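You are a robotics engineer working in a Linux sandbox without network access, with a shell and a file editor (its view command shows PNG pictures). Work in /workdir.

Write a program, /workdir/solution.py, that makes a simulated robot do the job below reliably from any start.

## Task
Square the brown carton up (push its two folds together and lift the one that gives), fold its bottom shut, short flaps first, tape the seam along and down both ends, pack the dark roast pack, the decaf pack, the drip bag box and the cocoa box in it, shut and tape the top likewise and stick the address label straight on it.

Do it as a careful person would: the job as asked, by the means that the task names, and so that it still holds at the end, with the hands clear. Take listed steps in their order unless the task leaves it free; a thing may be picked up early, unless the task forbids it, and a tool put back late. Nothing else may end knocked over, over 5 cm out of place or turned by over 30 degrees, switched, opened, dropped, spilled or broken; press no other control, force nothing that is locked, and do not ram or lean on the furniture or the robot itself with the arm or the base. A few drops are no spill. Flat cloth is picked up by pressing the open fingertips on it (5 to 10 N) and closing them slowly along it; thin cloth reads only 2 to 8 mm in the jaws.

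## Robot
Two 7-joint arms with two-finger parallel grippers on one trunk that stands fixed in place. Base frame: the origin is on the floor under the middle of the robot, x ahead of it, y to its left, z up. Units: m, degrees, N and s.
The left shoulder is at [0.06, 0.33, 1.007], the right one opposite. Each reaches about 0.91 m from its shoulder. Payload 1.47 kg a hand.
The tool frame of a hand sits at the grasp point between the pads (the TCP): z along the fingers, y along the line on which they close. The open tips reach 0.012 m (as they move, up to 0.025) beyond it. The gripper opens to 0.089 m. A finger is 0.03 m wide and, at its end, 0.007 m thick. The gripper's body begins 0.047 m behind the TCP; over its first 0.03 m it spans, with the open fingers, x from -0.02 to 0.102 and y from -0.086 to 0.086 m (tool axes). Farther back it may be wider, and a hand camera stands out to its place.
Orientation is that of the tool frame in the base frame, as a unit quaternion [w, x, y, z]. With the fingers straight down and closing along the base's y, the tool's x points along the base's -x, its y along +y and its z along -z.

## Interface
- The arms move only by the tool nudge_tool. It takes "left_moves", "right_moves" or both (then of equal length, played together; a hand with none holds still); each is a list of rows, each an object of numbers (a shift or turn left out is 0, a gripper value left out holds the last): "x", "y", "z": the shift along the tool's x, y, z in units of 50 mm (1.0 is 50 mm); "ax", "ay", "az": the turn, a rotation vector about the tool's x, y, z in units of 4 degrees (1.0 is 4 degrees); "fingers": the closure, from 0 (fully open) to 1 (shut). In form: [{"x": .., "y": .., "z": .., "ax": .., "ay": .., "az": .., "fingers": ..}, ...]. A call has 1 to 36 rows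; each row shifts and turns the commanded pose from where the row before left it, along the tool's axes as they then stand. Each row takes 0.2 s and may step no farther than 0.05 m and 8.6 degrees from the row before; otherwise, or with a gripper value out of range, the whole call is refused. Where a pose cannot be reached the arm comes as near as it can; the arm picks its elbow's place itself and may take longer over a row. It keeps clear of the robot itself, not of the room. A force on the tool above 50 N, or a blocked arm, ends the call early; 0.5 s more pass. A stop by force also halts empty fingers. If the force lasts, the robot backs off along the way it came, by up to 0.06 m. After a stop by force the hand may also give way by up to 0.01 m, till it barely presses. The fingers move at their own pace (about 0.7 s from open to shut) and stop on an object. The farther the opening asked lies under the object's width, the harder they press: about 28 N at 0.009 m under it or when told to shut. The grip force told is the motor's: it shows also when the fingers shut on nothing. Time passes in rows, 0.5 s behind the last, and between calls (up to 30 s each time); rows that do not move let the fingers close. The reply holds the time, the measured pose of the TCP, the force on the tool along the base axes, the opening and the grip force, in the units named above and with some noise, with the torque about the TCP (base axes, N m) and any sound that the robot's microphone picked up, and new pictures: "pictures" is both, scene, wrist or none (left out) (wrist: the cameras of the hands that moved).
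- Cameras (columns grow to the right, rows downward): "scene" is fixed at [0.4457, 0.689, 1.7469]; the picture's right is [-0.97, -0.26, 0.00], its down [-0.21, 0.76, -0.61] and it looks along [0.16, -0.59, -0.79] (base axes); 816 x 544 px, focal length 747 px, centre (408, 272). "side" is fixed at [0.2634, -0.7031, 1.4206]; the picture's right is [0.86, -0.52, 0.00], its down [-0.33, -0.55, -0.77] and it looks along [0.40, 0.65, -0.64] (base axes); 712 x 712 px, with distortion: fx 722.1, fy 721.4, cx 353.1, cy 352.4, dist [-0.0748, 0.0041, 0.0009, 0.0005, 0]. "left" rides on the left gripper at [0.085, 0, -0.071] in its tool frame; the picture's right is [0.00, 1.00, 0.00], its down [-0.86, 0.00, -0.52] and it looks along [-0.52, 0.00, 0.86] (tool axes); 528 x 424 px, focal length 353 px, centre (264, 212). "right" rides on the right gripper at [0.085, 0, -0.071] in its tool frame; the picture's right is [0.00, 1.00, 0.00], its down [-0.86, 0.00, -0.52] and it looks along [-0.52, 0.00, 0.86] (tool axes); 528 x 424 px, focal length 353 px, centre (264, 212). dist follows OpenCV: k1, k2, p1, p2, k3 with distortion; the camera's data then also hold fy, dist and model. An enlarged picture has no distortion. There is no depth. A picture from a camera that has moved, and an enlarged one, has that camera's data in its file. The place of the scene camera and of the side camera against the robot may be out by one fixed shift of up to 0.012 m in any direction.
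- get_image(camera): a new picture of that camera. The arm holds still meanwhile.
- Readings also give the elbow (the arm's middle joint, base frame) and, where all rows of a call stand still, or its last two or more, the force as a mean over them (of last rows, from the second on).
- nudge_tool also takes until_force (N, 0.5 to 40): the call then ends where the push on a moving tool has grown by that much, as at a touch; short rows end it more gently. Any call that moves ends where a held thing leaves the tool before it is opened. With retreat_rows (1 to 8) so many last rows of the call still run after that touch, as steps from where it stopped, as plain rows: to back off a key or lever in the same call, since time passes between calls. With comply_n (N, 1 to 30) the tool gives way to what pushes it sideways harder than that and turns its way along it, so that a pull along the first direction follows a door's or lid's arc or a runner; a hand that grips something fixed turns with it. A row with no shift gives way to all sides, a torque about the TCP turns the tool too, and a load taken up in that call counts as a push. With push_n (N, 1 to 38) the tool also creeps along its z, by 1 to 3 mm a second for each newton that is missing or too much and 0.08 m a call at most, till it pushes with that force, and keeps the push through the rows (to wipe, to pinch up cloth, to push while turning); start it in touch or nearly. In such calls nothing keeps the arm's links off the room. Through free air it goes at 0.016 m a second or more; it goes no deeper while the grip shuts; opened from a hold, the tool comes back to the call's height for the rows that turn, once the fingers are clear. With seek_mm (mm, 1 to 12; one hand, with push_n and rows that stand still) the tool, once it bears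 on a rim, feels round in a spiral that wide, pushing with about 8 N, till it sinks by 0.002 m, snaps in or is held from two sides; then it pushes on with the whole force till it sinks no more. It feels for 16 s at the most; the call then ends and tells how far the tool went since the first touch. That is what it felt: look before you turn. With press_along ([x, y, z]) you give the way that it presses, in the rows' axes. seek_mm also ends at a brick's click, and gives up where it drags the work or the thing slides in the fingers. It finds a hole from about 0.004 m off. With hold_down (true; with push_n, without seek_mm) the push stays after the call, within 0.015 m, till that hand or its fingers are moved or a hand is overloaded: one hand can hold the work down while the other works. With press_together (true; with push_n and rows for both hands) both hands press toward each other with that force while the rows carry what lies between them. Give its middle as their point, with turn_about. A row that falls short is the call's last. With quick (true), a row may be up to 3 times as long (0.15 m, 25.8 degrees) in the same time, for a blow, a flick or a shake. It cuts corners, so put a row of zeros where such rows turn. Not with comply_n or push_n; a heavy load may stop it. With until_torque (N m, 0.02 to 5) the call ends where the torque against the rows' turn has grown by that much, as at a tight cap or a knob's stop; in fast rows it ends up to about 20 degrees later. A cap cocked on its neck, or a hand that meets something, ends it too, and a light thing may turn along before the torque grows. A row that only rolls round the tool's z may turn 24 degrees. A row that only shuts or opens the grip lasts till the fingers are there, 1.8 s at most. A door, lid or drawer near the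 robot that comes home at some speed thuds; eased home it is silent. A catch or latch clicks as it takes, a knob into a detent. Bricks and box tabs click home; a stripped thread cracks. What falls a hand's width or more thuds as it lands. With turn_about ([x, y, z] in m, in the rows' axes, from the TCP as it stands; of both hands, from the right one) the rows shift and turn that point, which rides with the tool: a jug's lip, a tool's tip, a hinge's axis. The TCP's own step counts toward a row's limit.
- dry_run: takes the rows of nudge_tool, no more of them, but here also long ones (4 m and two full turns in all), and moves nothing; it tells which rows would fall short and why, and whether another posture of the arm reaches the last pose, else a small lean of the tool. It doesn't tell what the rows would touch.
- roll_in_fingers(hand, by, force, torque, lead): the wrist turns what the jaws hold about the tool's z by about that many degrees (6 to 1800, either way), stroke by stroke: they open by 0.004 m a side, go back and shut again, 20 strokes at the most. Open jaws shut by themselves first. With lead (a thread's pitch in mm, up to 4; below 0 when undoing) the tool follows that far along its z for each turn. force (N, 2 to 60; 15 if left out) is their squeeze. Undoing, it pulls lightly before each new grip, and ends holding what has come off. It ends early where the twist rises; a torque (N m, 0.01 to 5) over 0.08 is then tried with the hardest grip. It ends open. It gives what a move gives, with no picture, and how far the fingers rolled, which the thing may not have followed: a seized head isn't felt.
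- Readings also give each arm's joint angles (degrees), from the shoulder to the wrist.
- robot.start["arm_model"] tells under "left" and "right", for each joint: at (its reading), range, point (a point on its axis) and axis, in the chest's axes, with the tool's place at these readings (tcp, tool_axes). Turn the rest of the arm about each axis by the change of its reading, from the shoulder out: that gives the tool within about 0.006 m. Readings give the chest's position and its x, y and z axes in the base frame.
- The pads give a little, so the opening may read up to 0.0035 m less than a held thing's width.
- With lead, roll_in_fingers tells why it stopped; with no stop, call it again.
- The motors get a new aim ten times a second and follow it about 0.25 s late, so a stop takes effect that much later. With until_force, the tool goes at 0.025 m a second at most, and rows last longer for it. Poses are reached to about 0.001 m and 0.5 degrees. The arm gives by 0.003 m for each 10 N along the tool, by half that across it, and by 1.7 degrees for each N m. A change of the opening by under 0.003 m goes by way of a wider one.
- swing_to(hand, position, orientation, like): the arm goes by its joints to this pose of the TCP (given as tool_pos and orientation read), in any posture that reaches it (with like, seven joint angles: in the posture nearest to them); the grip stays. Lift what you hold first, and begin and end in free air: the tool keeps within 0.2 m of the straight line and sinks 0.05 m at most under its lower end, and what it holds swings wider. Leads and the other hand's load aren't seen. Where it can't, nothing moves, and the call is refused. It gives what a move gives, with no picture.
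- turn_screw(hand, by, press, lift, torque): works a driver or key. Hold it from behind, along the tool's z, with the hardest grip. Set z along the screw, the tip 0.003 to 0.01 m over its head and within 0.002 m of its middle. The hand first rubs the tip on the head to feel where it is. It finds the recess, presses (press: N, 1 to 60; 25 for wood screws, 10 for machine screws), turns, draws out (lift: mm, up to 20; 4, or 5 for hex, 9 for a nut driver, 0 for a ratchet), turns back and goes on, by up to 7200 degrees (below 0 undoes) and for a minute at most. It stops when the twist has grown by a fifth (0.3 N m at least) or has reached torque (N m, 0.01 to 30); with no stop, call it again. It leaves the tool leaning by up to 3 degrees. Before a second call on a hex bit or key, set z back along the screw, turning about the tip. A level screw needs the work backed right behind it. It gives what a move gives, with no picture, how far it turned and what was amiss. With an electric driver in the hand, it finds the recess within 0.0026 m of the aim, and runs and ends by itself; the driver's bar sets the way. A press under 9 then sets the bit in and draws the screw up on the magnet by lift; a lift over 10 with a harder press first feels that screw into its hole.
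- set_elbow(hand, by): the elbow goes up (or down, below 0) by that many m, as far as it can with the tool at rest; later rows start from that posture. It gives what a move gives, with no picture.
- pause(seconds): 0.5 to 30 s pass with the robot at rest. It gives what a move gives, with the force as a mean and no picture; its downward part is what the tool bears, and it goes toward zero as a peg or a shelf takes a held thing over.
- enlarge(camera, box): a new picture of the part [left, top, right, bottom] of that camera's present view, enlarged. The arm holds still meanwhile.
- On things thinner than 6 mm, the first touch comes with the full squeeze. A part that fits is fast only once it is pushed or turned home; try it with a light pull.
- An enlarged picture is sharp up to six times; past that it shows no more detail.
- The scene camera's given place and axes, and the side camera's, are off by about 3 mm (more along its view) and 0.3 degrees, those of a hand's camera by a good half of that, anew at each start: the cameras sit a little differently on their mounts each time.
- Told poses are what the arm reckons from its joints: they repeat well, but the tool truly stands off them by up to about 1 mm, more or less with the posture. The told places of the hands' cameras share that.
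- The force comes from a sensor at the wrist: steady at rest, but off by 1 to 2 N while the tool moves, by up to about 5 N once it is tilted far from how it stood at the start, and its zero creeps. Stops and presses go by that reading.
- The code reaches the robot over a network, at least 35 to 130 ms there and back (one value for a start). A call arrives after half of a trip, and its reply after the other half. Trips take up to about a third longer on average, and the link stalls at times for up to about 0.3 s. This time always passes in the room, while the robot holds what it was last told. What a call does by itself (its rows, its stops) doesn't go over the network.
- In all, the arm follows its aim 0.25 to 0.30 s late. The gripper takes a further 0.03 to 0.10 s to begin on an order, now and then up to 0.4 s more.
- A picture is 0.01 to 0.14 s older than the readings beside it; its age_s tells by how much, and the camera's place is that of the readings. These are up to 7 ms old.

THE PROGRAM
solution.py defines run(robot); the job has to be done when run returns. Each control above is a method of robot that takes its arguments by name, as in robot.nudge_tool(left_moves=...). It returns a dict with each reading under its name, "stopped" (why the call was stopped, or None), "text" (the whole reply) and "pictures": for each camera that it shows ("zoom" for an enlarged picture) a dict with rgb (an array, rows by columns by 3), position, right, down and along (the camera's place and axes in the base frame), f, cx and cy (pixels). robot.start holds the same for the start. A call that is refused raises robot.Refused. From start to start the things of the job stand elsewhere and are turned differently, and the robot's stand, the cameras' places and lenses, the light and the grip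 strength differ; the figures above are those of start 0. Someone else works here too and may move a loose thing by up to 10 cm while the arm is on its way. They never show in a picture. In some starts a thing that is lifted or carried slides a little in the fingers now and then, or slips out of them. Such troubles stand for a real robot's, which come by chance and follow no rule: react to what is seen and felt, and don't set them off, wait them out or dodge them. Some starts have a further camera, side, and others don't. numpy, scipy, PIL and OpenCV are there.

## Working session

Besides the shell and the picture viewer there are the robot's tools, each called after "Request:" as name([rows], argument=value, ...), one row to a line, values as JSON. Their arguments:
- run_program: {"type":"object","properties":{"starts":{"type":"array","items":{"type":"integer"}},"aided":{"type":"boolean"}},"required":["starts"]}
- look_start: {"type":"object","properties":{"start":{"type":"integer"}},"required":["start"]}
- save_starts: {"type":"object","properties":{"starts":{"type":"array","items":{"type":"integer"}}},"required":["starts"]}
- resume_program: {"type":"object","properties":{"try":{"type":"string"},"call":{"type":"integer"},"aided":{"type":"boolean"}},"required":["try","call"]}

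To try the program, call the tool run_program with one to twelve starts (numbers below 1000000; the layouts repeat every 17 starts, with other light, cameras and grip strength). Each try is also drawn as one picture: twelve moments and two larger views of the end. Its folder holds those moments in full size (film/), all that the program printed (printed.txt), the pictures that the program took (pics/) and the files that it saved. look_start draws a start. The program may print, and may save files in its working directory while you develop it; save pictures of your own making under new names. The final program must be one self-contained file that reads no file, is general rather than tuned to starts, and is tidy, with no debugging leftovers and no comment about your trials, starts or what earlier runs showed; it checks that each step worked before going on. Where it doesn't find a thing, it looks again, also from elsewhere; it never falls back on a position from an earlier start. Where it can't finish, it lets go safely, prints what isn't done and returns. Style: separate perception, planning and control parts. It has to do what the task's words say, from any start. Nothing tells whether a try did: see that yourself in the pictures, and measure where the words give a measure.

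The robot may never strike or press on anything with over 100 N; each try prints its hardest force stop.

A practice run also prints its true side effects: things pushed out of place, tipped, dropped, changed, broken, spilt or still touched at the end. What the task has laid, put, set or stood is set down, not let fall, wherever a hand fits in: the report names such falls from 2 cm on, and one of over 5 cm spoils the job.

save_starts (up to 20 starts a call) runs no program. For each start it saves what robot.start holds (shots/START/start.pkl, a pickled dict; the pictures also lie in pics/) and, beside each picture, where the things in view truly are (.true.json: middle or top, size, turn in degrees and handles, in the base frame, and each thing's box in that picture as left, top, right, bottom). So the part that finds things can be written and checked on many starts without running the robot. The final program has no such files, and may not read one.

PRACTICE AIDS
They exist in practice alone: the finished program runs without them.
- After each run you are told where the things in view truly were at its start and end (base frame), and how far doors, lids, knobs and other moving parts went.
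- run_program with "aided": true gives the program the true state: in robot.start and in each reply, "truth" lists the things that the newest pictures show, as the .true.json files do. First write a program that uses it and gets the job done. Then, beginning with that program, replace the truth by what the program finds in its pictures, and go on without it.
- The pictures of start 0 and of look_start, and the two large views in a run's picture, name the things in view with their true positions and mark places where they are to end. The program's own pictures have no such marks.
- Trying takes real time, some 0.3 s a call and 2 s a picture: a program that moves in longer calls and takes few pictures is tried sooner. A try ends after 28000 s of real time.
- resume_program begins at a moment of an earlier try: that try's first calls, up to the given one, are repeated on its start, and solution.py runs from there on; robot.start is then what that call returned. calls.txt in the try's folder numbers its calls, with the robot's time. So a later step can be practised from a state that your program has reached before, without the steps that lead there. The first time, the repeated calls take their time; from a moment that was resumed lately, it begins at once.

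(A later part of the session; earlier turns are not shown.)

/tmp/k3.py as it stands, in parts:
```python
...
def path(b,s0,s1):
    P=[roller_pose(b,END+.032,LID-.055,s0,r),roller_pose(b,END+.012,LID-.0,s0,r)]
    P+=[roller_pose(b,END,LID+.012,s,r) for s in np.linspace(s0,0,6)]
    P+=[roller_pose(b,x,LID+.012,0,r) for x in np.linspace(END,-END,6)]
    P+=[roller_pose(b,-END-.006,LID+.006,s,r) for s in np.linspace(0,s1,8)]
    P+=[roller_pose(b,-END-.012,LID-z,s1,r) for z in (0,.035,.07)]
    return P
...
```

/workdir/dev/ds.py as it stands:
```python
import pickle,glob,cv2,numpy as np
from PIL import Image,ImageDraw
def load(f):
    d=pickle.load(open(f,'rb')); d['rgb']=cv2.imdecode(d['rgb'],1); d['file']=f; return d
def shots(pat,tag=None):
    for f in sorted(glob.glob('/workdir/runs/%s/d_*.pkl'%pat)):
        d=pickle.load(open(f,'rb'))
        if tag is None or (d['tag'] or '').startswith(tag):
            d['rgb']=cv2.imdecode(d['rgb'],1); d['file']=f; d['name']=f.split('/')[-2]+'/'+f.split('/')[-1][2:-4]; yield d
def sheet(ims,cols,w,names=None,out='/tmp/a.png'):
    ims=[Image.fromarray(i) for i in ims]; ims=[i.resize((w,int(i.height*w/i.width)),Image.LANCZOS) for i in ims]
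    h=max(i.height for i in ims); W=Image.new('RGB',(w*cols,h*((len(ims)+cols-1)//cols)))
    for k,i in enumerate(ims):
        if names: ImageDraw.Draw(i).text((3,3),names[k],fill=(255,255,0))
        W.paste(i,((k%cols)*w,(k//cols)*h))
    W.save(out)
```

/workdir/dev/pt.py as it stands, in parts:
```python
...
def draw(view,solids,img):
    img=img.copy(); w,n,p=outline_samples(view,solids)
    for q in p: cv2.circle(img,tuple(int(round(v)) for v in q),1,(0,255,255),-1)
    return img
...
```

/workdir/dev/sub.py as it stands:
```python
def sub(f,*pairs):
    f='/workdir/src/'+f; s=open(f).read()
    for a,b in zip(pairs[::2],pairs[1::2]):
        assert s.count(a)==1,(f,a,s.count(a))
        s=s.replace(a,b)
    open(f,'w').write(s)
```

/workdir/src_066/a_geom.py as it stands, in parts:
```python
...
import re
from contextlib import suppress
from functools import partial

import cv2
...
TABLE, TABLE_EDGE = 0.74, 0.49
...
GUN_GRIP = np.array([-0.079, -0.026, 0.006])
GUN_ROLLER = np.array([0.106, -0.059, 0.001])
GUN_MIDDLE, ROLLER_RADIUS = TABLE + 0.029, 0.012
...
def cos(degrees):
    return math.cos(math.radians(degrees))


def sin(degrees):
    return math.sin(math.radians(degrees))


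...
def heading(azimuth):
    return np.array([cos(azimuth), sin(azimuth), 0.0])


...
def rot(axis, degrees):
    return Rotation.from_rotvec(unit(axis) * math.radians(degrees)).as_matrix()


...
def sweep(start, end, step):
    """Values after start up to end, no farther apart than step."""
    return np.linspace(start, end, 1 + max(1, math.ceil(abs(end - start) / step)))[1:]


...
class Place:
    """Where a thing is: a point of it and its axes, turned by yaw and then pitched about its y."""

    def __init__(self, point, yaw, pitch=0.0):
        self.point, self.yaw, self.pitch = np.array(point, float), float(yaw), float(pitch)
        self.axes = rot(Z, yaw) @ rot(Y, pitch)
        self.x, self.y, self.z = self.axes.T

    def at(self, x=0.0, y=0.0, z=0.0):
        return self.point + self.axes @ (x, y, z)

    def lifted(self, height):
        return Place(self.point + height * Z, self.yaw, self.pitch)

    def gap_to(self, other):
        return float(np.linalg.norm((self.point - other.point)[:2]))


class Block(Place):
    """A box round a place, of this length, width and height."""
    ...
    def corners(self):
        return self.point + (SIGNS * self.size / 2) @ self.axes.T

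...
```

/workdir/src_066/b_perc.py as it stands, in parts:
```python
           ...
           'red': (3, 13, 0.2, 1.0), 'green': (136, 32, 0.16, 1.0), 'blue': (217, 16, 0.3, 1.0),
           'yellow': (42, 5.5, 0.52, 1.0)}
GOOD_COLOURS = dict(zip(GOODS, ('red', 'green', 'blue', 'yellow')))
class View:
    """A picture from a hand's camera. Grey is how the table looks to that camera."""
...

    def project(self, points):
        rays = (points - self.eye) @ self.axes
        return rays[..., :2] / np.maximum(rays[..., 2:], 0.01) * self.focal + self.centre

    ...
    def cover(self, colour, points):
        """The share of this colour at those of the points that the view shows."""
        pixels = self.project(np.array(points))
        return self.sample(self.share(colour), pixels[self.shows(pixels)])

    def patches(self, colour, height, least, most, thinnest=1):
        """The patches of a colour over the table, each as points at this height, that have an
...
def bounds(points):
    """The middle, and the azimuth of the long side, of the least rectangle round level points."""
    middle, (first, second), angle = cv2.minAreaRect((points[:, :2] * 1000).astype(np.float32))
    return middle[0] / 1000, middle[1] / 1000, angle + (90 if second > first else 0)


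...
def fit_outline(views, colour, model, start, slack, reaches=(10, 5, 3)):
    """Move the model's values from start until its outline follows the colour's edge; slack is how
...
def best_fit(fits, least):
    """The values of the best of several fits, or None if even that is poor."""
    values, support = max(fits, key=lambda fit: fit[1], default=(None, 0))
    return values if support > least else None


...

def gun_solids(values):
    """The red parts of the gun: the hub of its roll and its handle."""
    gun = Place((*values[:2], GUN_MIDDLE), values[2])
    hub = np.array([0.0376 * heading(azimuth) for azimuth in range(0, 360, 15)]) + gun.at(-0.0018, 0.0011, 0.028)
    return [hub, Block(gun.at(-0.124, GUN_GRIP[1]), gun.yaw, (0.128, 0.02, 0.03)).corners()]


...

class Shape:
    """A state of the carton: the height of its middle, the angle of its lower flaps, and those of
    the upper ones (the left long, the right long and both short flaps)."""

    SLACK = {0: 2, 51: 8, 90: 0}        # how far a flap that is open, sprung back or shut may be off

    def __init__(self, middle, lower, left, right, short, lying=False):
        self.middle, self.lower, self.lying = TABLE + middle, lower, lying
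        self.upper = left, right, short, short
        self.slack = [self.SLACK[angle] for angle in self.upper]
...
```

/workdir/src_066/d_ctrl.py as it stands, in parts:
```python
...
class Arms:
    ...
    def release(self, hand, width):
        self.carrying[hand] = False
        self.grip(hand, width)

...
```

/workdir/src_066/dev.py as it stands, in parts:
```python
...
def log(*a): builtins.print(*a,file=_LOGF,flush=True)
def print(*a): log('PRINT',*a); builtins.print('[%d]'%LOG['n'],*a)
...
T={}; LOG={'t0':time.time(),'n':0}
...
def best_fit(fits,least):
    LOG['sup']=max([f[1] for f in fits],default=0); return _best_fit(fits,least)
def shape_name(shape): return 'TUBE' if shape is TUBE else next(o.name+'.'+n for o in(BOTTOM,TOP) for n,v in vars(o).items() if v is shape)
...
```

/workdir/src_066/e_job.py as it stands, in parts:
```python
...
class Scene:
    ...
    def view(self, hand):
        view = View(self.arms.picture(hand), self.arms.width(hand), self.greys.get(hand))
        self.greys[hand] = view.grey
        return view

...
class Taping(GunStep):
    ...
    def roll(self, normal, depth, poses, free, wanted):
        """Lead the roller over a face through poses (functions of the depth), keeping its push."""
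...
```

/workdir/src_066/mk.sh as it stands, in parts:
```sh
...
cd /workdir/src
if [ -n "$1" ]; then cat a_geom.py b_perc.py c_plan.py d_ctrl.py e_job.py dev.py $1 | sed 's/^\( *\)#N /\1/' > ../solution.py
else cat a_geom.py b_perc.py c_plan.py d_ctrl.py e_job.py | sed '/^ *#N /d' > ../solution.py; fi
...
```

View /tmp/a.png

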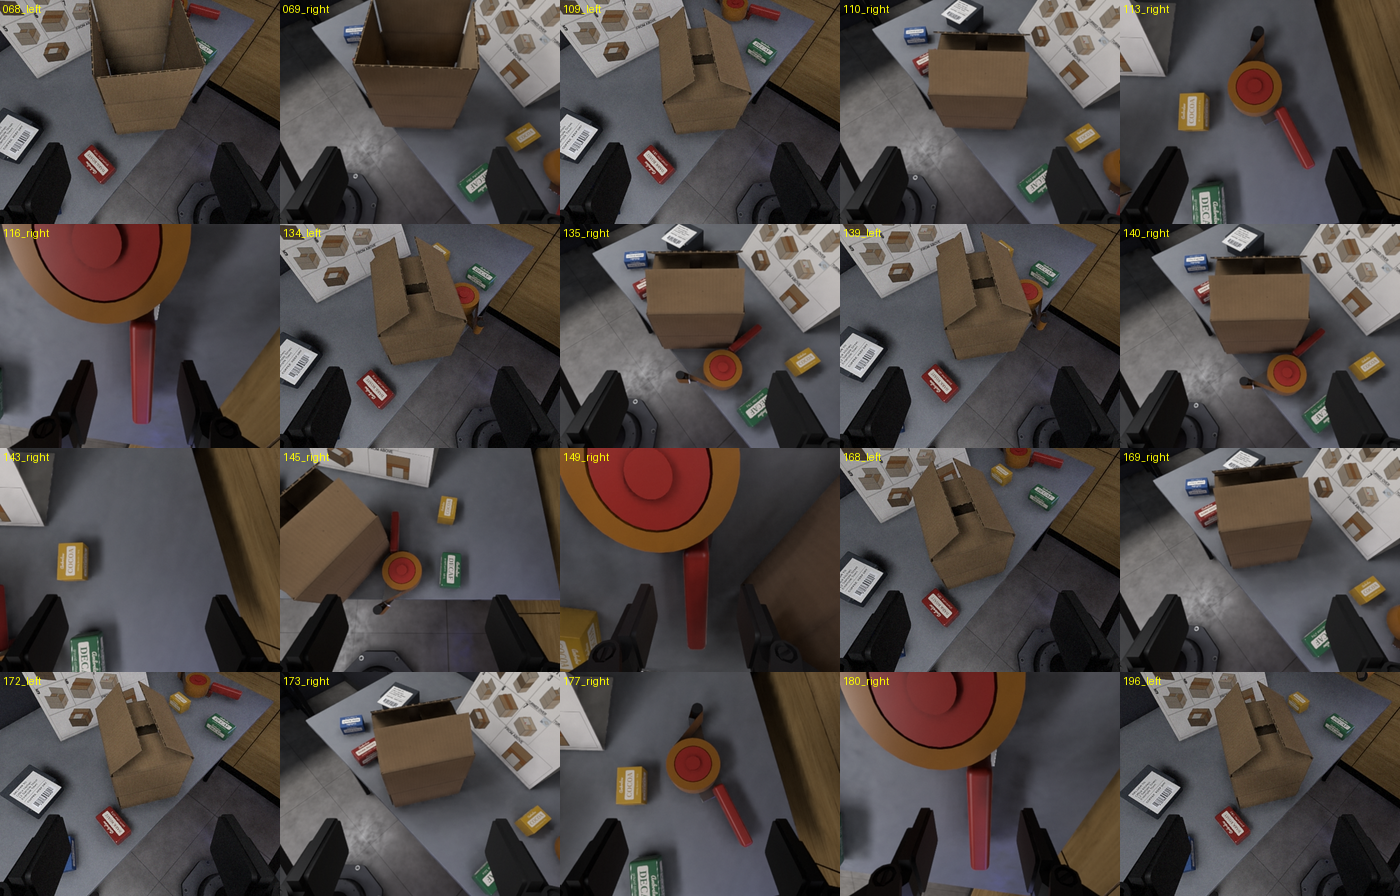

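```bash
cd /workdir
python3 - <<'EOF'
import sys; sys.path.insert(0,'dev')
from ds import *
A=[d for d in shots('067_start111') if 429<int(d['name'].split('/')[1][:3])<=450]
B=[d for d in shots('065_start69')][-9:]
D=[d for d in A+B if d['camera']!='left']
for d in D:
    g=[t for t in (d['truth'] or []) if 'gun' in t['name']]
    print(d['name'],d['rgb'].shape,[{k:v for k,v in t.items() if k not in('name',)} for t in g])
sheet([d['rgb'] for d in D],4,380,[d['name'] for d in D])
EOF
```

```text
067_start111/430_scene (544, 816, 3) []
067_start111/437_right (424, 528, 3) []
067_start111/441_right (424, 528, 3) [{'centre': [0.895, -0.262, 0.768], 'size': [0.307, 0.125, 0.058], 'yaw': -86.0, 'tilt': 178, 'foot_top_z': [0.732, 0.804], 'handles': [[0.906, -0.168, 0.764]]}]
067_start111/444_right (424, 528, 3) [{'centre': [0.895, -0.262, 0.768], 'size': [0.307, 0.125, 0.058], 'yaw': -86.0, 'tilt': 178, 'foot_top_z': [0.732, 0.804], 'handles': [[0.906, -0.168, 0.764]]}]
067_start111/446_right (424, 528, 3) []
067_start111/448_right (424, 528, 3) []
067_start111/450_right (424, 528, 3) []
065_start69/356_right (424, 528, 3) []
065_start69/360_right (424, 528, 3) []
065_start69/363_right (424, 528, 3) [{'centre': [0.759, -0.204, 0.789], 'size': [0.307, 0.125, 0.058], 'yaw': -166.0, 'tilt': 90, 'foot_top_z': [0.676, 0.903], 'handles': [[0.85, -0.182, 0.772]]}]
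065_start69/365_right (424, 528, 3) []
065_start69/367_right (424, 528, 3) []
065_start69/369_right (424, 528, 3) []
065_start69/370_scene (544, 816, 3) []
```

View /tmp/a.png

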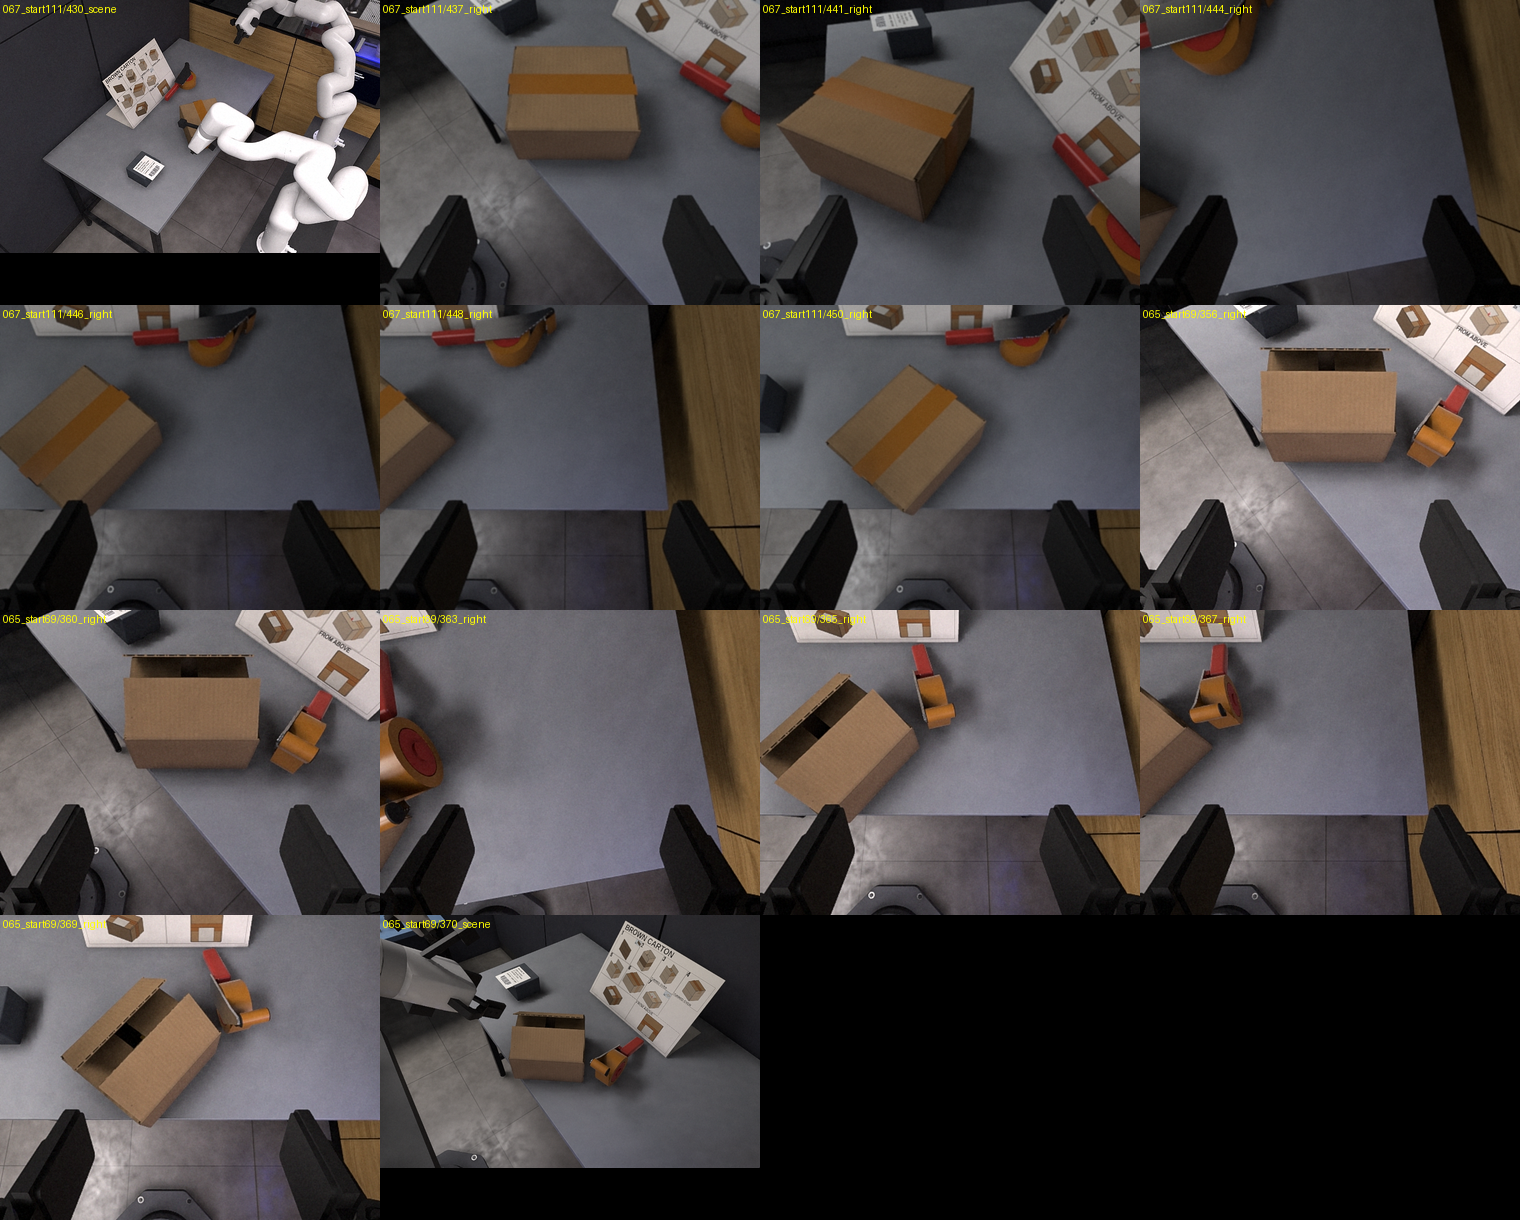

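```bash
cd /workdir
cat dev/pt.py; python3 - <<'EOF'
import sys; sys.path.insert(0,'dev')
from ds import *
ims=[]
for pat,n,box in (('065_start69',365,(150,20,330,190)),('065_start69',369,(240,30,420,200)),('065_start69',356,(330,90,510,260)),('067_start111',446,(270,0,450,170)),('067_start111',444,(0,0,180,170)),('067_start111',441,(348,170,528,340))):
    d=load(glob.glob('runs/%s/d_%d_*.pkl'%(pat,n))[0]); ims.append(d['rgb'][box[1]:box[3],box[0]:box[2]])
d=next(shots('067_start111','gun')); ims.append(d['rgb'][20:360,80:440])
d=next(shots('067_start105','gun')); ims.append(d['rgb'][20:360,80:440])
sheet(ims,4,360)
EOF
```

```text
import sys,time; sys.path.insert(0,'/workdir/dev')
from ds import *
for f in ('a_geom','b_perc','c_plan'): exec(open(f'/workdir/src/{f}.py').read())
np.set_printoptions(precision=1,suppress=True,linewidth=200)
_bf=best_fit; SUP=[0]
def best_fit(fits,least):
    SUP[0]=max([f[1] for f in fits],default=0); return _bf(fits,least)
def run_views(pat):
    for r in sorted(glob.glob('/workdir/runs/'+pat)):
        G={}; D=[]
        for d in shots(r.split('/')[-1]):
            if d['camera']=='scene': continue
            d['view']=View(d,d['width'],G.get(d['camera'])); G.setdefault(d['camera'],d['view'].grey); D.append(d)
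        yield r.split('/')[-1],D
def tgun(T): g=Place(T['red tape gun']['centre'],T['red tape gun']['yaw']); return Place(g.at(0.0355,0.0085),g.yaw)
def err(p,t,period=180):
    if p is None: return np.r_[np.nan,np.nan,np.nan,SUP[0]*100]
    return np.r_[(t.axes.T@(p.point-t.point))[:2]*1000,wrap(p.yaw-t.yaw,period),SUP[0]*100]
def draw(view,solids,img):
    img=img.copy(); w,n,p=outline_samples(view,solids)
    for q in p: cv2.circle(img,tuple(int(round(v)) for v in q),1,(0,255,255),-1)
    return img
def report(E):
    for k,v in E.items():
        a=np.array([e for _,e in v]); ok=~np.isnan(a[:,0])
        print('%-22s n=%d fail=%d mean'%(k,len(a),(~ok).sum()),a[ok].mean(0),'sd',a[ok].std(0),'max',np.abs(a[ok][:,:-1]).max(0),'minsup %.0f'%a[ok][:,-1].min(),[(n,int(e[-1])) for n,e in v if np.isnan(e[0])][:5])
```

View /tmp/a.png

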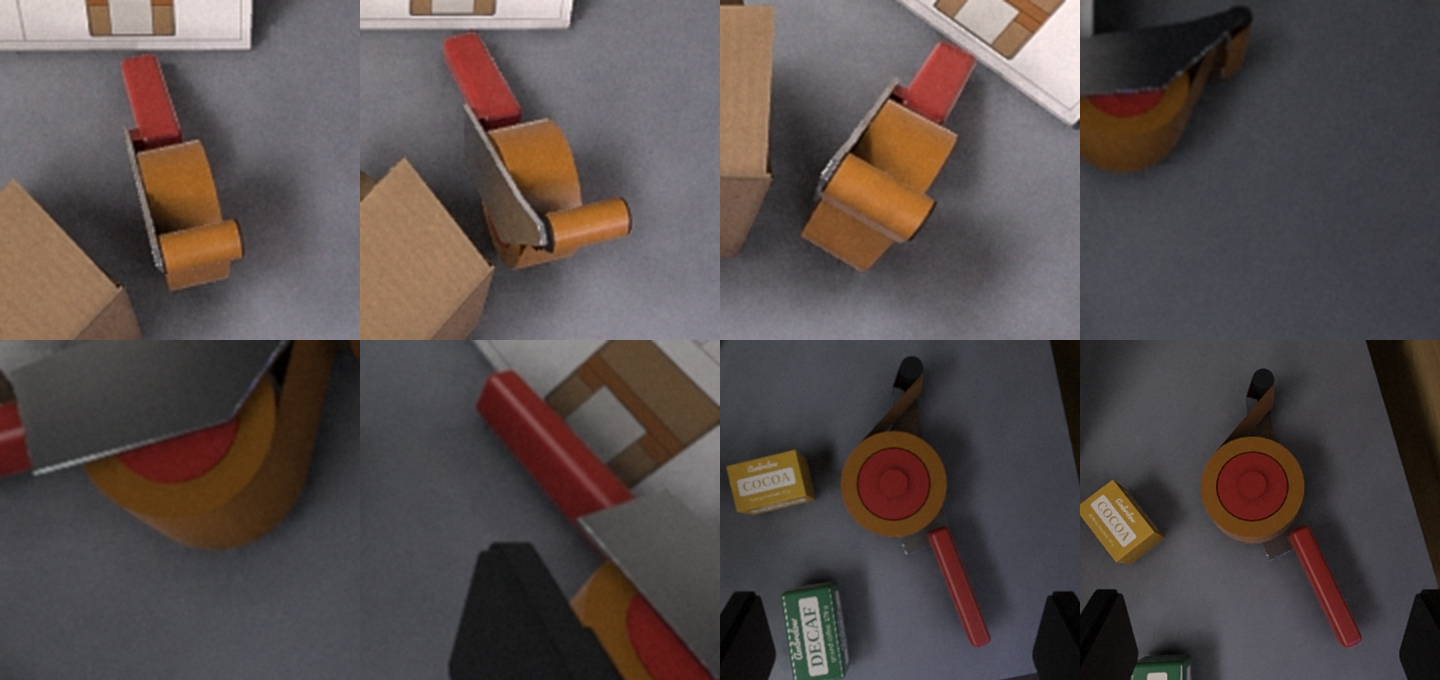

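```bash
cd /workdir; cat > /tmp/p.py <<'EOF'
from sub import sub
sub('a_geom.py',
'''    """Where a thing is: a point of it and its axes, turned by yaw and then pitched about its y."""

    def __init__(self, point, yaw, pitch=0.0):
        self.point, self.yaw, self.pitch = np.array(point, float), float(yaw), float(pitch)
        self.axes = rot(Z, yaw) @ rot(Y, pitch)
''','''    """Where a thing is: a point of it and its axes, turned by yaw, pitched about y, rolled about x."""

    def __init__(self, point, yaw, pitch=0.0, roll=0.0):
        self.point, self.yaw, self.pitch = np.array(point, float), float(yaw), float(pitch)
        self.axes = Rotation.from_euler('ZYX', (yaw, pitch, roll), degrees=True).as_matrix()
''')
sub('b_perc.py',
"'yellow': (42, 5.5, 0.52, 1.0)}","'yellow': (42, 5.5, 0.52, 1.0), 'gun': (13, 23, 0.56, 1.0)}",
'''class Shape:
''','''# How the gun can come to rest: the height of its roll's middle, its pitch and its roll.
GUN_RESTS = ((0.029, 0, 0), (0.027, 0, 180), (0.054, -21, -90), (0.054, 50, -90), (0.058, -7, 90))
DISC = np.array([heading(azimuth) for azimuth in range(0, 360, 15)])
GUN_PARTS = [np.concatenate([middle + radius * DISC + side * 0.024 * Z for side in (-1, 1)])
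             for middle, radius in ((0 * X, 0.054), (GUN_ROLLER, ROLLER_RADIUS))] + [GUN_HANDLE.corners()]


def find_fallen_gun(views):
    """The gun however it lies, from its roll, its roller and its handle."""
    def model(values):
        gun = Place(values[:3], *values[3:])
        return [gun.point + part @ gun.axes.T for part in GUN_PARTS]

    def handle_seen(gun):
        return sum(view.cover('red', [gun.at(x, GUN_GRIP[1]) for x in sweep(-0.08, -0.18, 0.01)]).sum() for view in views)

    starts = []
    for height, *turns in GUN_RESTS:
        rolls = [bounds(patch)[:2] for view in views for patch in view.patches('gun', TABLE + height, 0.004, 0.04, 15)]
        tries = [(x, y, TABLE + height, yaw, *turns) for x, y in rolls for yaw in range(-180, 180, 8)]
        starts += sorted(tries, key=lambda values: -handle_seen(Place(values[:3], *values[3:])))[:4]
    values = best_fit([fit_outline(views, 'gun', model, start, (0.05, 0.05, 0.01, 40, 8, 8), (24, 12, 6, 3))
                       for start in starts], 0.5)
    return None if values is None else Place(values[:3], *values[3:])


class Shape:
''',
'''def gun_solids(values):
    """The red parts of the gun: the hub of its roll and its handle."""
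    gun = Place((*values[:2], GUN_MIDDLE), values[2])
    hub = np.array([0.0376 * heading(azimuth) for azimuth in range(0, 360, 15)]) + gun.at(-0.0018, 0.0011, 0.028)
    return [hub, Block(gun.at(-0.124, GUN_GRIP[1]), gun.yaw, (0.128, 0.02, 0.03)).corners()]
''','''GUN_HANDLE = Block((-0.124, GUN_GRIP[1], 0), 0, (0.128, 0.02, 0.03))


def gun_solids(values):
    """The red parts of a gun that lies on its side plate: the hub of its roll and its handle."""
    gun = Place((*values[:2], GUN_MIDDLE), values[2])
    return [0.0376 * DISC + gun.at(-0.0018, 0.0011, 0.028), gun.point + GUN_HANDLE.corners() @ gun.axes.T]
''',
"DISC = np.array([heading(azimuth) for azimuth in range(0, 360, 15)])\nGUN_PARTS","GUN_PARTS",
"GUN_HANDLE = Block(","DISC = np.array([heading(azimuth) for azimuth in range(0, 360, 15)])\nGUN_HANDLE = Block(")
EOF
PYTHONPATH=dev python3 /tmp/p.py; cat > dev/t_fall.py <<'EOF'
exec(open('/workdir/dev/pt.py').read())
def views(run,ns):
    G=None
    d0=next(d for d in shots(run) if d['camera']=='right'); G=View(d0,d0['width']).grey
    D=[load(glob.glob('/workdir/runs/%s/d_%03d_*.pkl'%(run,n))[0]) for n in ns]
    return D,[View(d,d['width'],G) for d in D]
def show(run,ns,ims):
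    D,V=views(run,ns); t0=time.time(); g=find_fallen_gun(V); t=D[-1]['T'].get('red tape gun')
    print(run,ns,'sup %.2f %.1fs'%(SUP[0],time.time()-t0),end=' ')
    if g is None: print('NONE'); ims+= [d['rgb'] for d in D]; return
    print('c',(g.at(-0.0355,-0.0085)*1000),'yaw %.0f pitch %.0f tilt %.0f'%(g.yaw,g.pitch,math.degrees(math.acos(g.z[2]))),'| true',t['centre'],t['yaw'],t['tilt'])
    ims+=[draw(v,[g.point+p@g.axes.T for p in GUN_PARTS],d['rgb']) for v,d in zip(V,D)]
if __name__=='__main__':
    ims=[]
    for run,ns in (('065_start69',(365,367)),('065_start69',(369,356)),('067_start111',(446,448)),('067_start111',(450,441))): show(run,ns,ims)
    sheet(ims,4,400)
EOF
python3 dev/t_fall.py
```

```text
065_start69 (365, 367) sup 0.87 1.1s c [ 758.1 -204.3  787.9] yaw -166 pitch -21 tilt 90 | true [0.759, -0.204, 0.789] -166.0 90
065_start69 (369, 356) sup 0.88 1.0s c [ 758.7 -203.6  786.4] yaw -166 pitch -21 tilt 90 | true [0.759, -0.204, 0.789] -166.0 90
067_start111 (446, 448) sup 0.54 1.2s c [ 896.  -263.8  760.8] yaw -95 pitch -11 tilt 103 | true [0.895, -0.262, 0.768] -86.0 178
067_start111 (450, 441) sup 0.67 1.1s c [ 895.9 -264.7  763.9] yaw -85 pitch -2 tilt 175 | true [0.895, -0.262, 0.768] -86.0 178
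```

View /tmp/a.png

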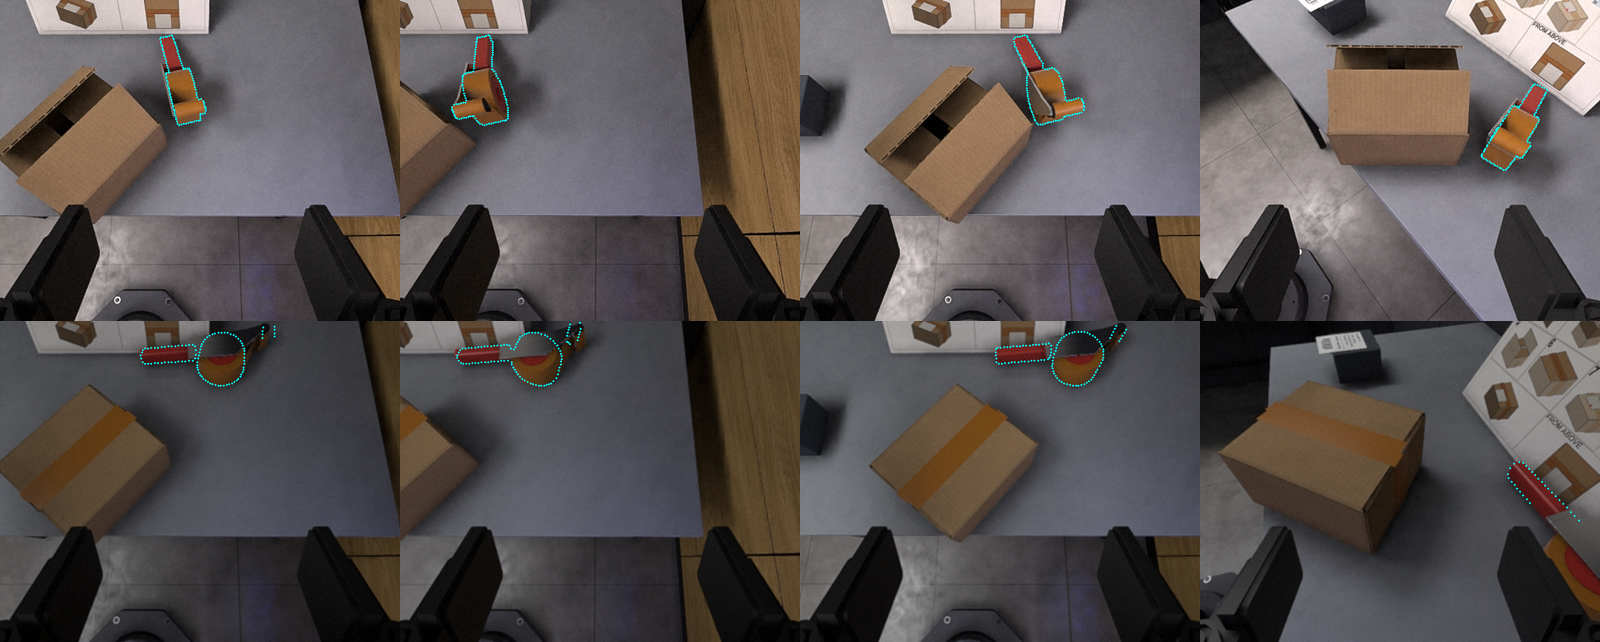

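```bash
cd /workdir; cat > /tmp/t.py <<'EOF'
exec(open('/workdir/dev/t_fall.py').read().split("if __name__")[0])
D,V=views('067_start111',(444,441,450,446)); 
g=Place([0.895,-0.262,0.768],-86,0,180); g=Place(g.at(0.0355,0.0085),-86,0,180)
ims=[]
for v,d in zip(V,D):
    xs,ys=np.meshgrid(np.arange(-200,140,0.5),np.arange(-90,70,0.5))
    P=g.point+np.stack([xs/1000,ys/1000,0*xs-0.029],-1)@g.axes.T
    im=cv2.remap(np.clip(d['rgb']*1.6,0,255).astype(np.uint8),v.project(P).astype(np.float32),None,cv2.INTER_LINEAR)
    for x in range(-200,140,20): cv2.line(im,((x+200)*2,0),((x+200)*2,320),(0,255,255) if x%100==0 else (0,120,120),1)
    for y in range(-80,70,20): cv2.line(im,(0,(y+90)*2),(680,(y+90)*2),(0,255,255) if y==0 else (0,120,120),1)
    ims.append(im)
sheet(ims,2,680)
EOF
python3 /tmp/t.py
```

```text
(no output)
```

View /tmp/a.png

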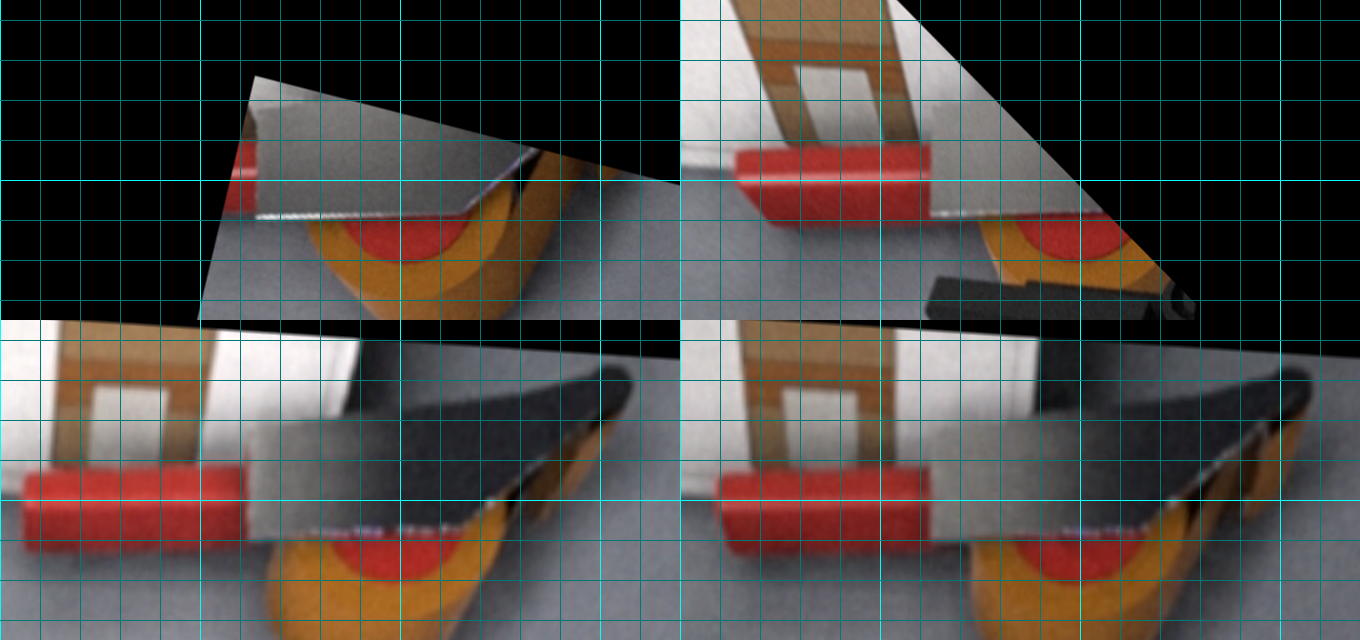

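```bash
cd /workdir; cat > /tmp/p.py <<'EOF'
from sub import sub
sub('a_geom.py',"from contextlib import suppress\n","from contextlib import suppress\nfrom copy import copy\n")
sub('b_perc.py',
'''    def project(self, points):''','''    def without(self, points):
        """The view but for the part that a convex thing with these corners hides."""
        view = copy(self)
        view.clear = cv2.fillConvexPoly(self.clear.copy(), cv2.convexHull(self.project(points).astype(np.int32)), 0)
        return view

    def project(self, points):''',
''' + [GUN_HANDLE.corners()]

''',''' + [GUN_HANDLE.corners()]
PLATE_CORNERS = np.array([(x, y, -0.028) for x, y in ((-0.074, 0.018), (0.033, 0.015), (0.118, -0.06), (-0.074, -0.04))])

''',
'''    starts = []
    for height, *turns in GUN_RESTS:''','''    def fit(start):
        slack = 0.05, 0.05, 0.01, 40, 8, 8
        values, _ = fit_outline(views, 'gun', model, start, slack, (24, 12))
        gun = Place(values[:3], *values[3:])
        plate = gun.point + PLATE_CORNERS @ gun.axes.T
        past_plate = [view.without(plate) if (view.eye - plate[0]) @ gun.z < 0 else view for view in views]
        return fit_outline(past_plate, 'gun', model, values, slack, (8, 5, 3))

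    starts = []
    for height, *turns in GUN_RESTS:''',
'''    values = best_fit([fit_outline(views, 'gun', model, start, (0.05, 0.05, 0.01, 40, 8, 8), (24, 12, 6, 3))
                       for start in starts], 0.5)
''','''    values = best_fit(map(fit, starts), 0.62)
''')
EOF
PYTHONPATH=dev python3 /tmp/p.py; sed -i 's/    SUP\[0\]=max(\[f\[1\] for f in fits\],default=0); return _bf(fits,least)/    fits=list(fits); SUP[0]=max([f[1] for f in fits],default=0); SUP[1:]=[fits]; return _bf(fits,least)/' dev/pt.py; sed -i "s/    LOG\['sup'\]=max(\[f\[1\] for f in fits\],default=0)/    fits=list(fits); LOG['sup']=max([f[1] for f in fits],default=0)/" src/dev.py
cat > /tmp/t.py <<'EOF'
exec(open('/workdir/dev/t_fall.py').read().split("if __name__")[0])
def second():
    f=sorted(SUP[1],key=lambda f:-f[1]); b=Place(f[0][0][:3],*f[0][0][3:])
    o=[x for x in f if np.trace(Place(x[0][:3],*x[0][3:]).axes.T@b.axes)<2.6]
    print('      rival %.2f'%(o[0][1] if o else 0))
ims=[]
for run,ns in (('065_start69',(365,367)),('065_start69',(369,356)),('067_start111',(446,448)),('067_start111',(450,441)),('067_start111',(446,448,450))): show(run,ns,ims); second()
for run in ('067_start100','067_start103','067_start105','067_start109','067_start111','065_start70','065_start73','065_start75','065_start76'):
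    ns=[int(d['name'].split('/')[1][:3]) for d in shots(run) if d['camera']=='right' and (d['tag'] in('gun','finding the things'))]
    show(run,ns[:2],ims); second()
EOF
python3 /tmp/t.py; sed -n 1,60p dev/k.py
```

```text
065_start69 (365, 367) sup 0.87 1.2s c [ 758.1 -204.3  787.9] yaw -166 pitch -21 tilt 90 | true [0.759, -0.204, 0.789] -166.0 90
      rival 0.64
065_start69 (369, 356) sup 0.94 1.1s c [ 758.6 -203.6  786.5] yaw -166 pitch -21 tilt 89 | true [0.759, -0.204, 0.789] -166.0 90
      rival 0.61
067_start111 (446, 448) sup 0.68 1.2s c [ 896.7 -263.5  761.4] yaw -86 pitch -3 tilt 176 | true [0.895, -0.262, 0.768] -86.0 178
      rival 0.50
067_start111 (450, 441) sup 0.93 1.2s c [ 899.1 -266.2  759.8] yaw -84 pitch 1 tilt 174 | true [0.895, -0.262, 0.768] -86.0 178
      rival 0.59
067_start111 (446, 448, 450) sup 0.67 1.9s c [ 895.8 -263.9  763.2] yaw -86 pitch -3 tilt 175 | true [0.895, -0.262, 0.768] -86.0 178
      rival 0.49
067_start100 [5, 89] sup 0.88 1.3s c [ 750.  -487.6  767. ] yaw 14 pitch 0 tilt 1 | true [0.751, -0.489, 0.769] 15.0 0
      rival 0.66
067_start103 [5, 89] sup 0.94 1.2s c [ 688.7 -460.1  770.7] yaw 9 pitch -0 tilt 2 | true [0.689, -0.461, 0.769] 10.0 0
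      rival 0.64
067_start105 [5, 103] sup 0.86 1.3s c [ 740.4 -493.9  772.2] yaw 12 pitch -0 tilt 1 | true [0.737, -0.492, 0.769] 12.0 0
      rival 0.68
067_start109 [5, 91] sup 0.91 1.2s c [ 680.3 -432.7  767.6] yaw -2 pitch -0 tilt 2 | true [0.679, -0.435, 0.769] -2.0 0
      rival 0.68
067_start111 [5, 102] sup 0.92 1.4s c [ 689.4 -461.   768.3] yaw 10 pitch -0 tilt 1 | true [0.689, -0.461, 0.769] 10.0 0
      rival 0.65
065_start70 [5, 117] sup 0.91 1.4s c [ 690.5 -511.9  770.1] yaw 10 pitch -1 tilt 1 | true [0.689, -0.511, 0.769] 10.0 0
      rival 0.68
065_start73 [5, 91] sup 0.90 1.2s c [ 755.3 -582.7  772.7] yaw -6 pitch 0 tilt 2 | true [0.758, -0.583, 0.769] -6.0 0
      rival 0.59
065_start75 [5, 89] sup 0.91 1.6s c [ 679.6 -436.1  771.2] yaw -2 pitch 0 tilt 2 | true [0.68, -0.435, 0.769] -2.0 0
      rival 0.66
065_start76 [5, 92] sup 0.88 1.4s c [ 742.8 -385.9  769.5] yaw -1 pitch -1 tilt 1 | true [0.743, -0.385, 0.769] -1.0 0
      rival 0.58
import pickle
for f in ('a_geom','c_plan'): exec(open(f'/workdir/src/{f}.py').read())
Rot=Rotation
exec(open('/workdir/dev/kin.py').read())
np.set_printoptions(precision=3,suppress=True,linewidth=200)
S=pickle.load(open('/workdir/shots/7/start.pkl','rb'))
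K={h:Kin(S['arm_model'][h],np.array(S['chest position'])) for h in HANDS}
def near(h,pose,like):
    k=K[h]; like=np.radians(like); q,e=k.ik(*pose,like,200)
    for _ in range(60):
        pp,RR,P,A=k.chain(q); J=np.vstack([np.cross(A,pp-P).T,0.3*A.T]); n=np.linalg.svd(J)[2][-1]
        q,e=k.ik(*pose,q-n*np.clip(n@(q-like)*0.5,-.2,.2))
    return np.degrees(q),e
def follow(h,q,path,show=True):
    k=K[h]; q=np.radians(q); p0,R0=k.chain(q)[:2]; out=[]
    for p,R in path:
        w=Rot.from_matrix(R0.T@R).as_rotvec(); n=int(max(np.linalg.norm(p-p0)/0.01,np.linalg.norm(w)/0.04))+1; worst=0
        for t in np.linspace(0,1,n+1)[1:]:
            q,e=k.ik(p0+t*(p-p0),R0@Rot.from_rotvec(t*w).as_matrix(),q); worst=max(worst,e)
        p0,R0=p,R; out.append(np.degrees(q))
        if show: print(np.round(p,3),np.round(np.degrees(q)).astype(int),'el',k.chain(q)[2][3],'ERR %.3f'%worst if worst>1e-3 else '')
    return out
def swing(h,q0,q1):
    for t in np.linspace(0,1,7):
        p,R=K[h].chain(np.radians(np.add(q0,t*np.subtract(q1,q0))))[:2]; print('  sw',p,'z',R[:,2],'x',R[:,0])
```

```bash
cd /workdir; cat > dev/gunoff.py <<'EOF'
import re,glob,sys,numpy as np
num=lambda s:np.array([float(x) for x in s.split()])
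for f in sorted(sum([glob.glob('/workdir/runs/%s*/log.txt'%p) for p in sys.argv[1:]],[])):
    C=G=R=None; out=[]; cur=None
    for l in open(f):
        m=re.search(r'< \[(.*?)\] (\S+) skew',l)
        if m and abs(float(m[2])+42)<12 and num(m[1])[2]>790: C=num(m[1]),float(m[2])
        m=re.search(r'MOVED red tape gun .* -> \[(.*?)\] yaw (\S+) tilt (\S+)',l)
        if m: G=num(m[1]),float(m[3])
        m=re.search(r' r\[(.*?)\]',l)
        if m: R=num(m[1])
        m=re.search(r'# early (\S+)',l)
        if m: cur=[float(m[1])]; out.append(cur)
        if '# push' in l and cur is not None:
            y=np.array([-np.sin(np.radians(C[1])),np.cos(np.radians(C[1])),0]); cur.append(((G[0]-R)@y-6,G[1]))
    print(f.split('/')[-2],' | '.join('early %.0f side %s tilt %s'%(c[0],'/'.join('%.0f'%c[k][0] for k in(1,len(c)//2,-1)),'/'.join('%.0f'%c[k][1] for k in(1,-1))) for c in out if len(c)>1))
EOF
python3 dev/gunoff.py 064 065 067
```

```text
064_start51 early 3 side 1/1/-0 tilt 91/91 | early 3 side 2/1/-0 tilt 91/91
064_start52 early 1 side 2/0/-1 tilt 91/91
064_start53 
064_start55 early 3 side 1/1/0 tilt 92/91 | early -3 side -1/0/-1 tilt 90/90
064_start57 early 1 side 2/1/-1 tilt 91/91 | early -0 side 3/1/-1 tilt 90/90
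064_start60 early 2 side 3/0/-1 tilt 91/91 | early -3 side 2/0/-1 tilt 90/90
064_start61 early -3 side 2/1/-1 tilt 90/91
064_start62 early -2 side 2/1/0 tilt 90/91 | early -2 side 1/0/-1 tilt 90/90
064_start63 early 0 side 3/-0/-1 tilt 91/91
064_start65 early 0 side -0/1/-0 tilt 90/91 | early -2 side 1/-1/0 tilt 90/90
064_start66 early -0 side 1/1/-1 tilt 90/91
064_start67 early -4 side -5/-6/-5 tilt 90/90 | early -5 side -5/-5/-6 tilt 89/89 | early -5 side 1/0/0 tilt 90/90 | early -6 side 1/0/0 tilt 90/90
065_start69 early -3 side 2/-2/-1 tilt 91/91
065_start70 early -0 side 1/-1/-2 tilt 91/91 | early -2 side 2/-0/-3 tilt 91/90
065_start73 early 3 side 0/0/-1 tilt 91/91 | early 0 side 0/-0/-1 tilt 91/90
065_start75 early 3 side 3/1/1 tilt 90/91 | early -2 side 2/-0/-1 tilt 90/91
065_start76 early 3 side 2/0/-0 tilt 91/91 | early 0 side 2/-0/-0 tilt 91/90
065_start78 early -2 side 1/0/0 tilt 90/91 | early -4 side 1/1/0 tilt 90/90
065_start80 early 1 side 1/-0/0 tilt 90/91 | early 0 side 2/0/-0 tilt 90/90
065_start81 early 0 side 2/-1/-1 tilt 91/91 | early -0 side 3/0/-1 tilt 91/91
065_start83 early -0 side -0/-1/-1 tilt 91/90 | early -2 side 0/-2/-2 tilt 90/90
065_start84 early -3 side 2/3/2 tilt 91/90 | early -4 side 1/1/1 tilt 90/89
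067_start100 early 1 side 4/1/-0 tilt 91/90 | early 0 side 3/-1/-1 tilt 91/90
067_start103 early -0 side 1/-0/-1 tilt 90/90 | early 1 side 2/0/-1 tilt 91/91
067_start105 early -3 side -0/-1/-1 tilt 90/90 | early -4 side -1/-1/-2 tilt 90/90
067_start109 early 1 side 3/1/1 tilt 90/91 | early -0 side -0/0/1 tilt 90/89
067_start111 early -1 side 2/-1/-1 tilt 91/91 | early -2 side 2/-0/1 tilt 91/90
```

```bash
cd /workdir; for s in 105 109 103; do ls runs/066_start$s/pics/*.png | sed 's/.*\///; s/.png//' | tr '\n' ' '; echo; echo; done; ls runs/066_start111/film runs/066_start103/film | tr '\n' ' '; python3 - <<'EOF'
import sys; sys.path.insert(0,'dev')
from ds import *
o=lambda f:np.array(Image.open(f).convert('RGB'))
F=sorted(glob.glob('runs/066_start111/film/*.png'))
a=o(F[9]); b=o(F[10]); print(a.shape)
h,w=a.shape[:2]
ims=[a[:h//2,w//3:w*5//6],b[:h//2,w//3:w*5//6],o('runs/066_start111/pics/148_right.png'),o('runs/066_start111/pics/163_left.png')]
sheet(ims,2,640)
EOF
```

```text
000_left 000_right 000_scene 000_side 005_left 006_right 008_right 019_right 022_left 034_left 036_left 037_right 057_left 058_right 060_left 061_right 080_left 081_right 120_left 121_right 124_right 127_right 142_left 201_left 202_right 205_left 206_right 210_right 228_left 229_right 232_left 243_left 246_left 264_left 267_left 268_right 271_right 274_right 291_right 295_left 296_right 299_left 302_left 319_left 322_left 323_right 327_right 342_right 346_left 347_right 350_right 360_right 363_right 378_right 383_left 384_right 416_left 417_right 421_right 424_right 436_left 493_left 494_right 497_left 498_right 501_right 504_left 538_left 539_right 

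000_left 000_right 000_scene 000_side 005_left 006_right 008_right 020_right 023_left 024_right 045_left 046_right 048_left 049_right 069_left 070_right 109_left 110_right 113_right 117_right 131_left 190_left 191_right 195_left 196_right 199_right 217_left 218_right 221_left 224_left 242_left 245_left 246_right 249_right 253_right 268_right 272_left 273_right 276_left 286_left 289_left 306_left 310_left 311_right 314_right 330_right 333_left 334_right 337_right 347_right 351_right 368_right 371_left 372_right 405_left 406_right 409_right 412_right 425_left 480_left 481_right 484_left 485_right 488_right 491_left 525_left 526_right 

000_left 000_right 000_scene 000_side 005_left 006_right 008_right 019_right 022_left 023_right 044_left 045_right 047_left 048_right 067_left 068_right 108_left 109_right 112_right 115_right 131_left 168_left 169_right 172_left 173_right 177_right 180_right 194_left 251_left 252_right 255_left 256_right 259_right 277_left 278_right 281_left 291_left 294_left 312_left 315_left 316_right 319_right 322_right 339_right 343_left 344_right 348_left 351_left 368_left 371_left 372_right 375_right 378_right 389_right 392_left 393_right 396_right 405_right 408_right 411_right 422_right 425_right 442_right 445_left 446_right 481_left 482_right 485_right 488_right 502_left 557_left 558_right 562_left 563_right 566_right 569_left 602_left 603_right 

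runs/066_start103/film: 00_0s.png 01_41s.png 02_82s.png 03_131s.png 04_185s.png 05_237s.png 06_332s.png 07_415s.png 08_574s.png 09_791s.png 10_880s.png 11_1008s.png  runs/066_start111/film: 00_0s.png 01_22s.png 02_40s.png 03_60s.png 04_94s.png 05_116s.png 06_156s.png 07_186s.png 08_220s.png 09_263s.png 10_308s.png 11_358s.png (400, 640, 3)
```

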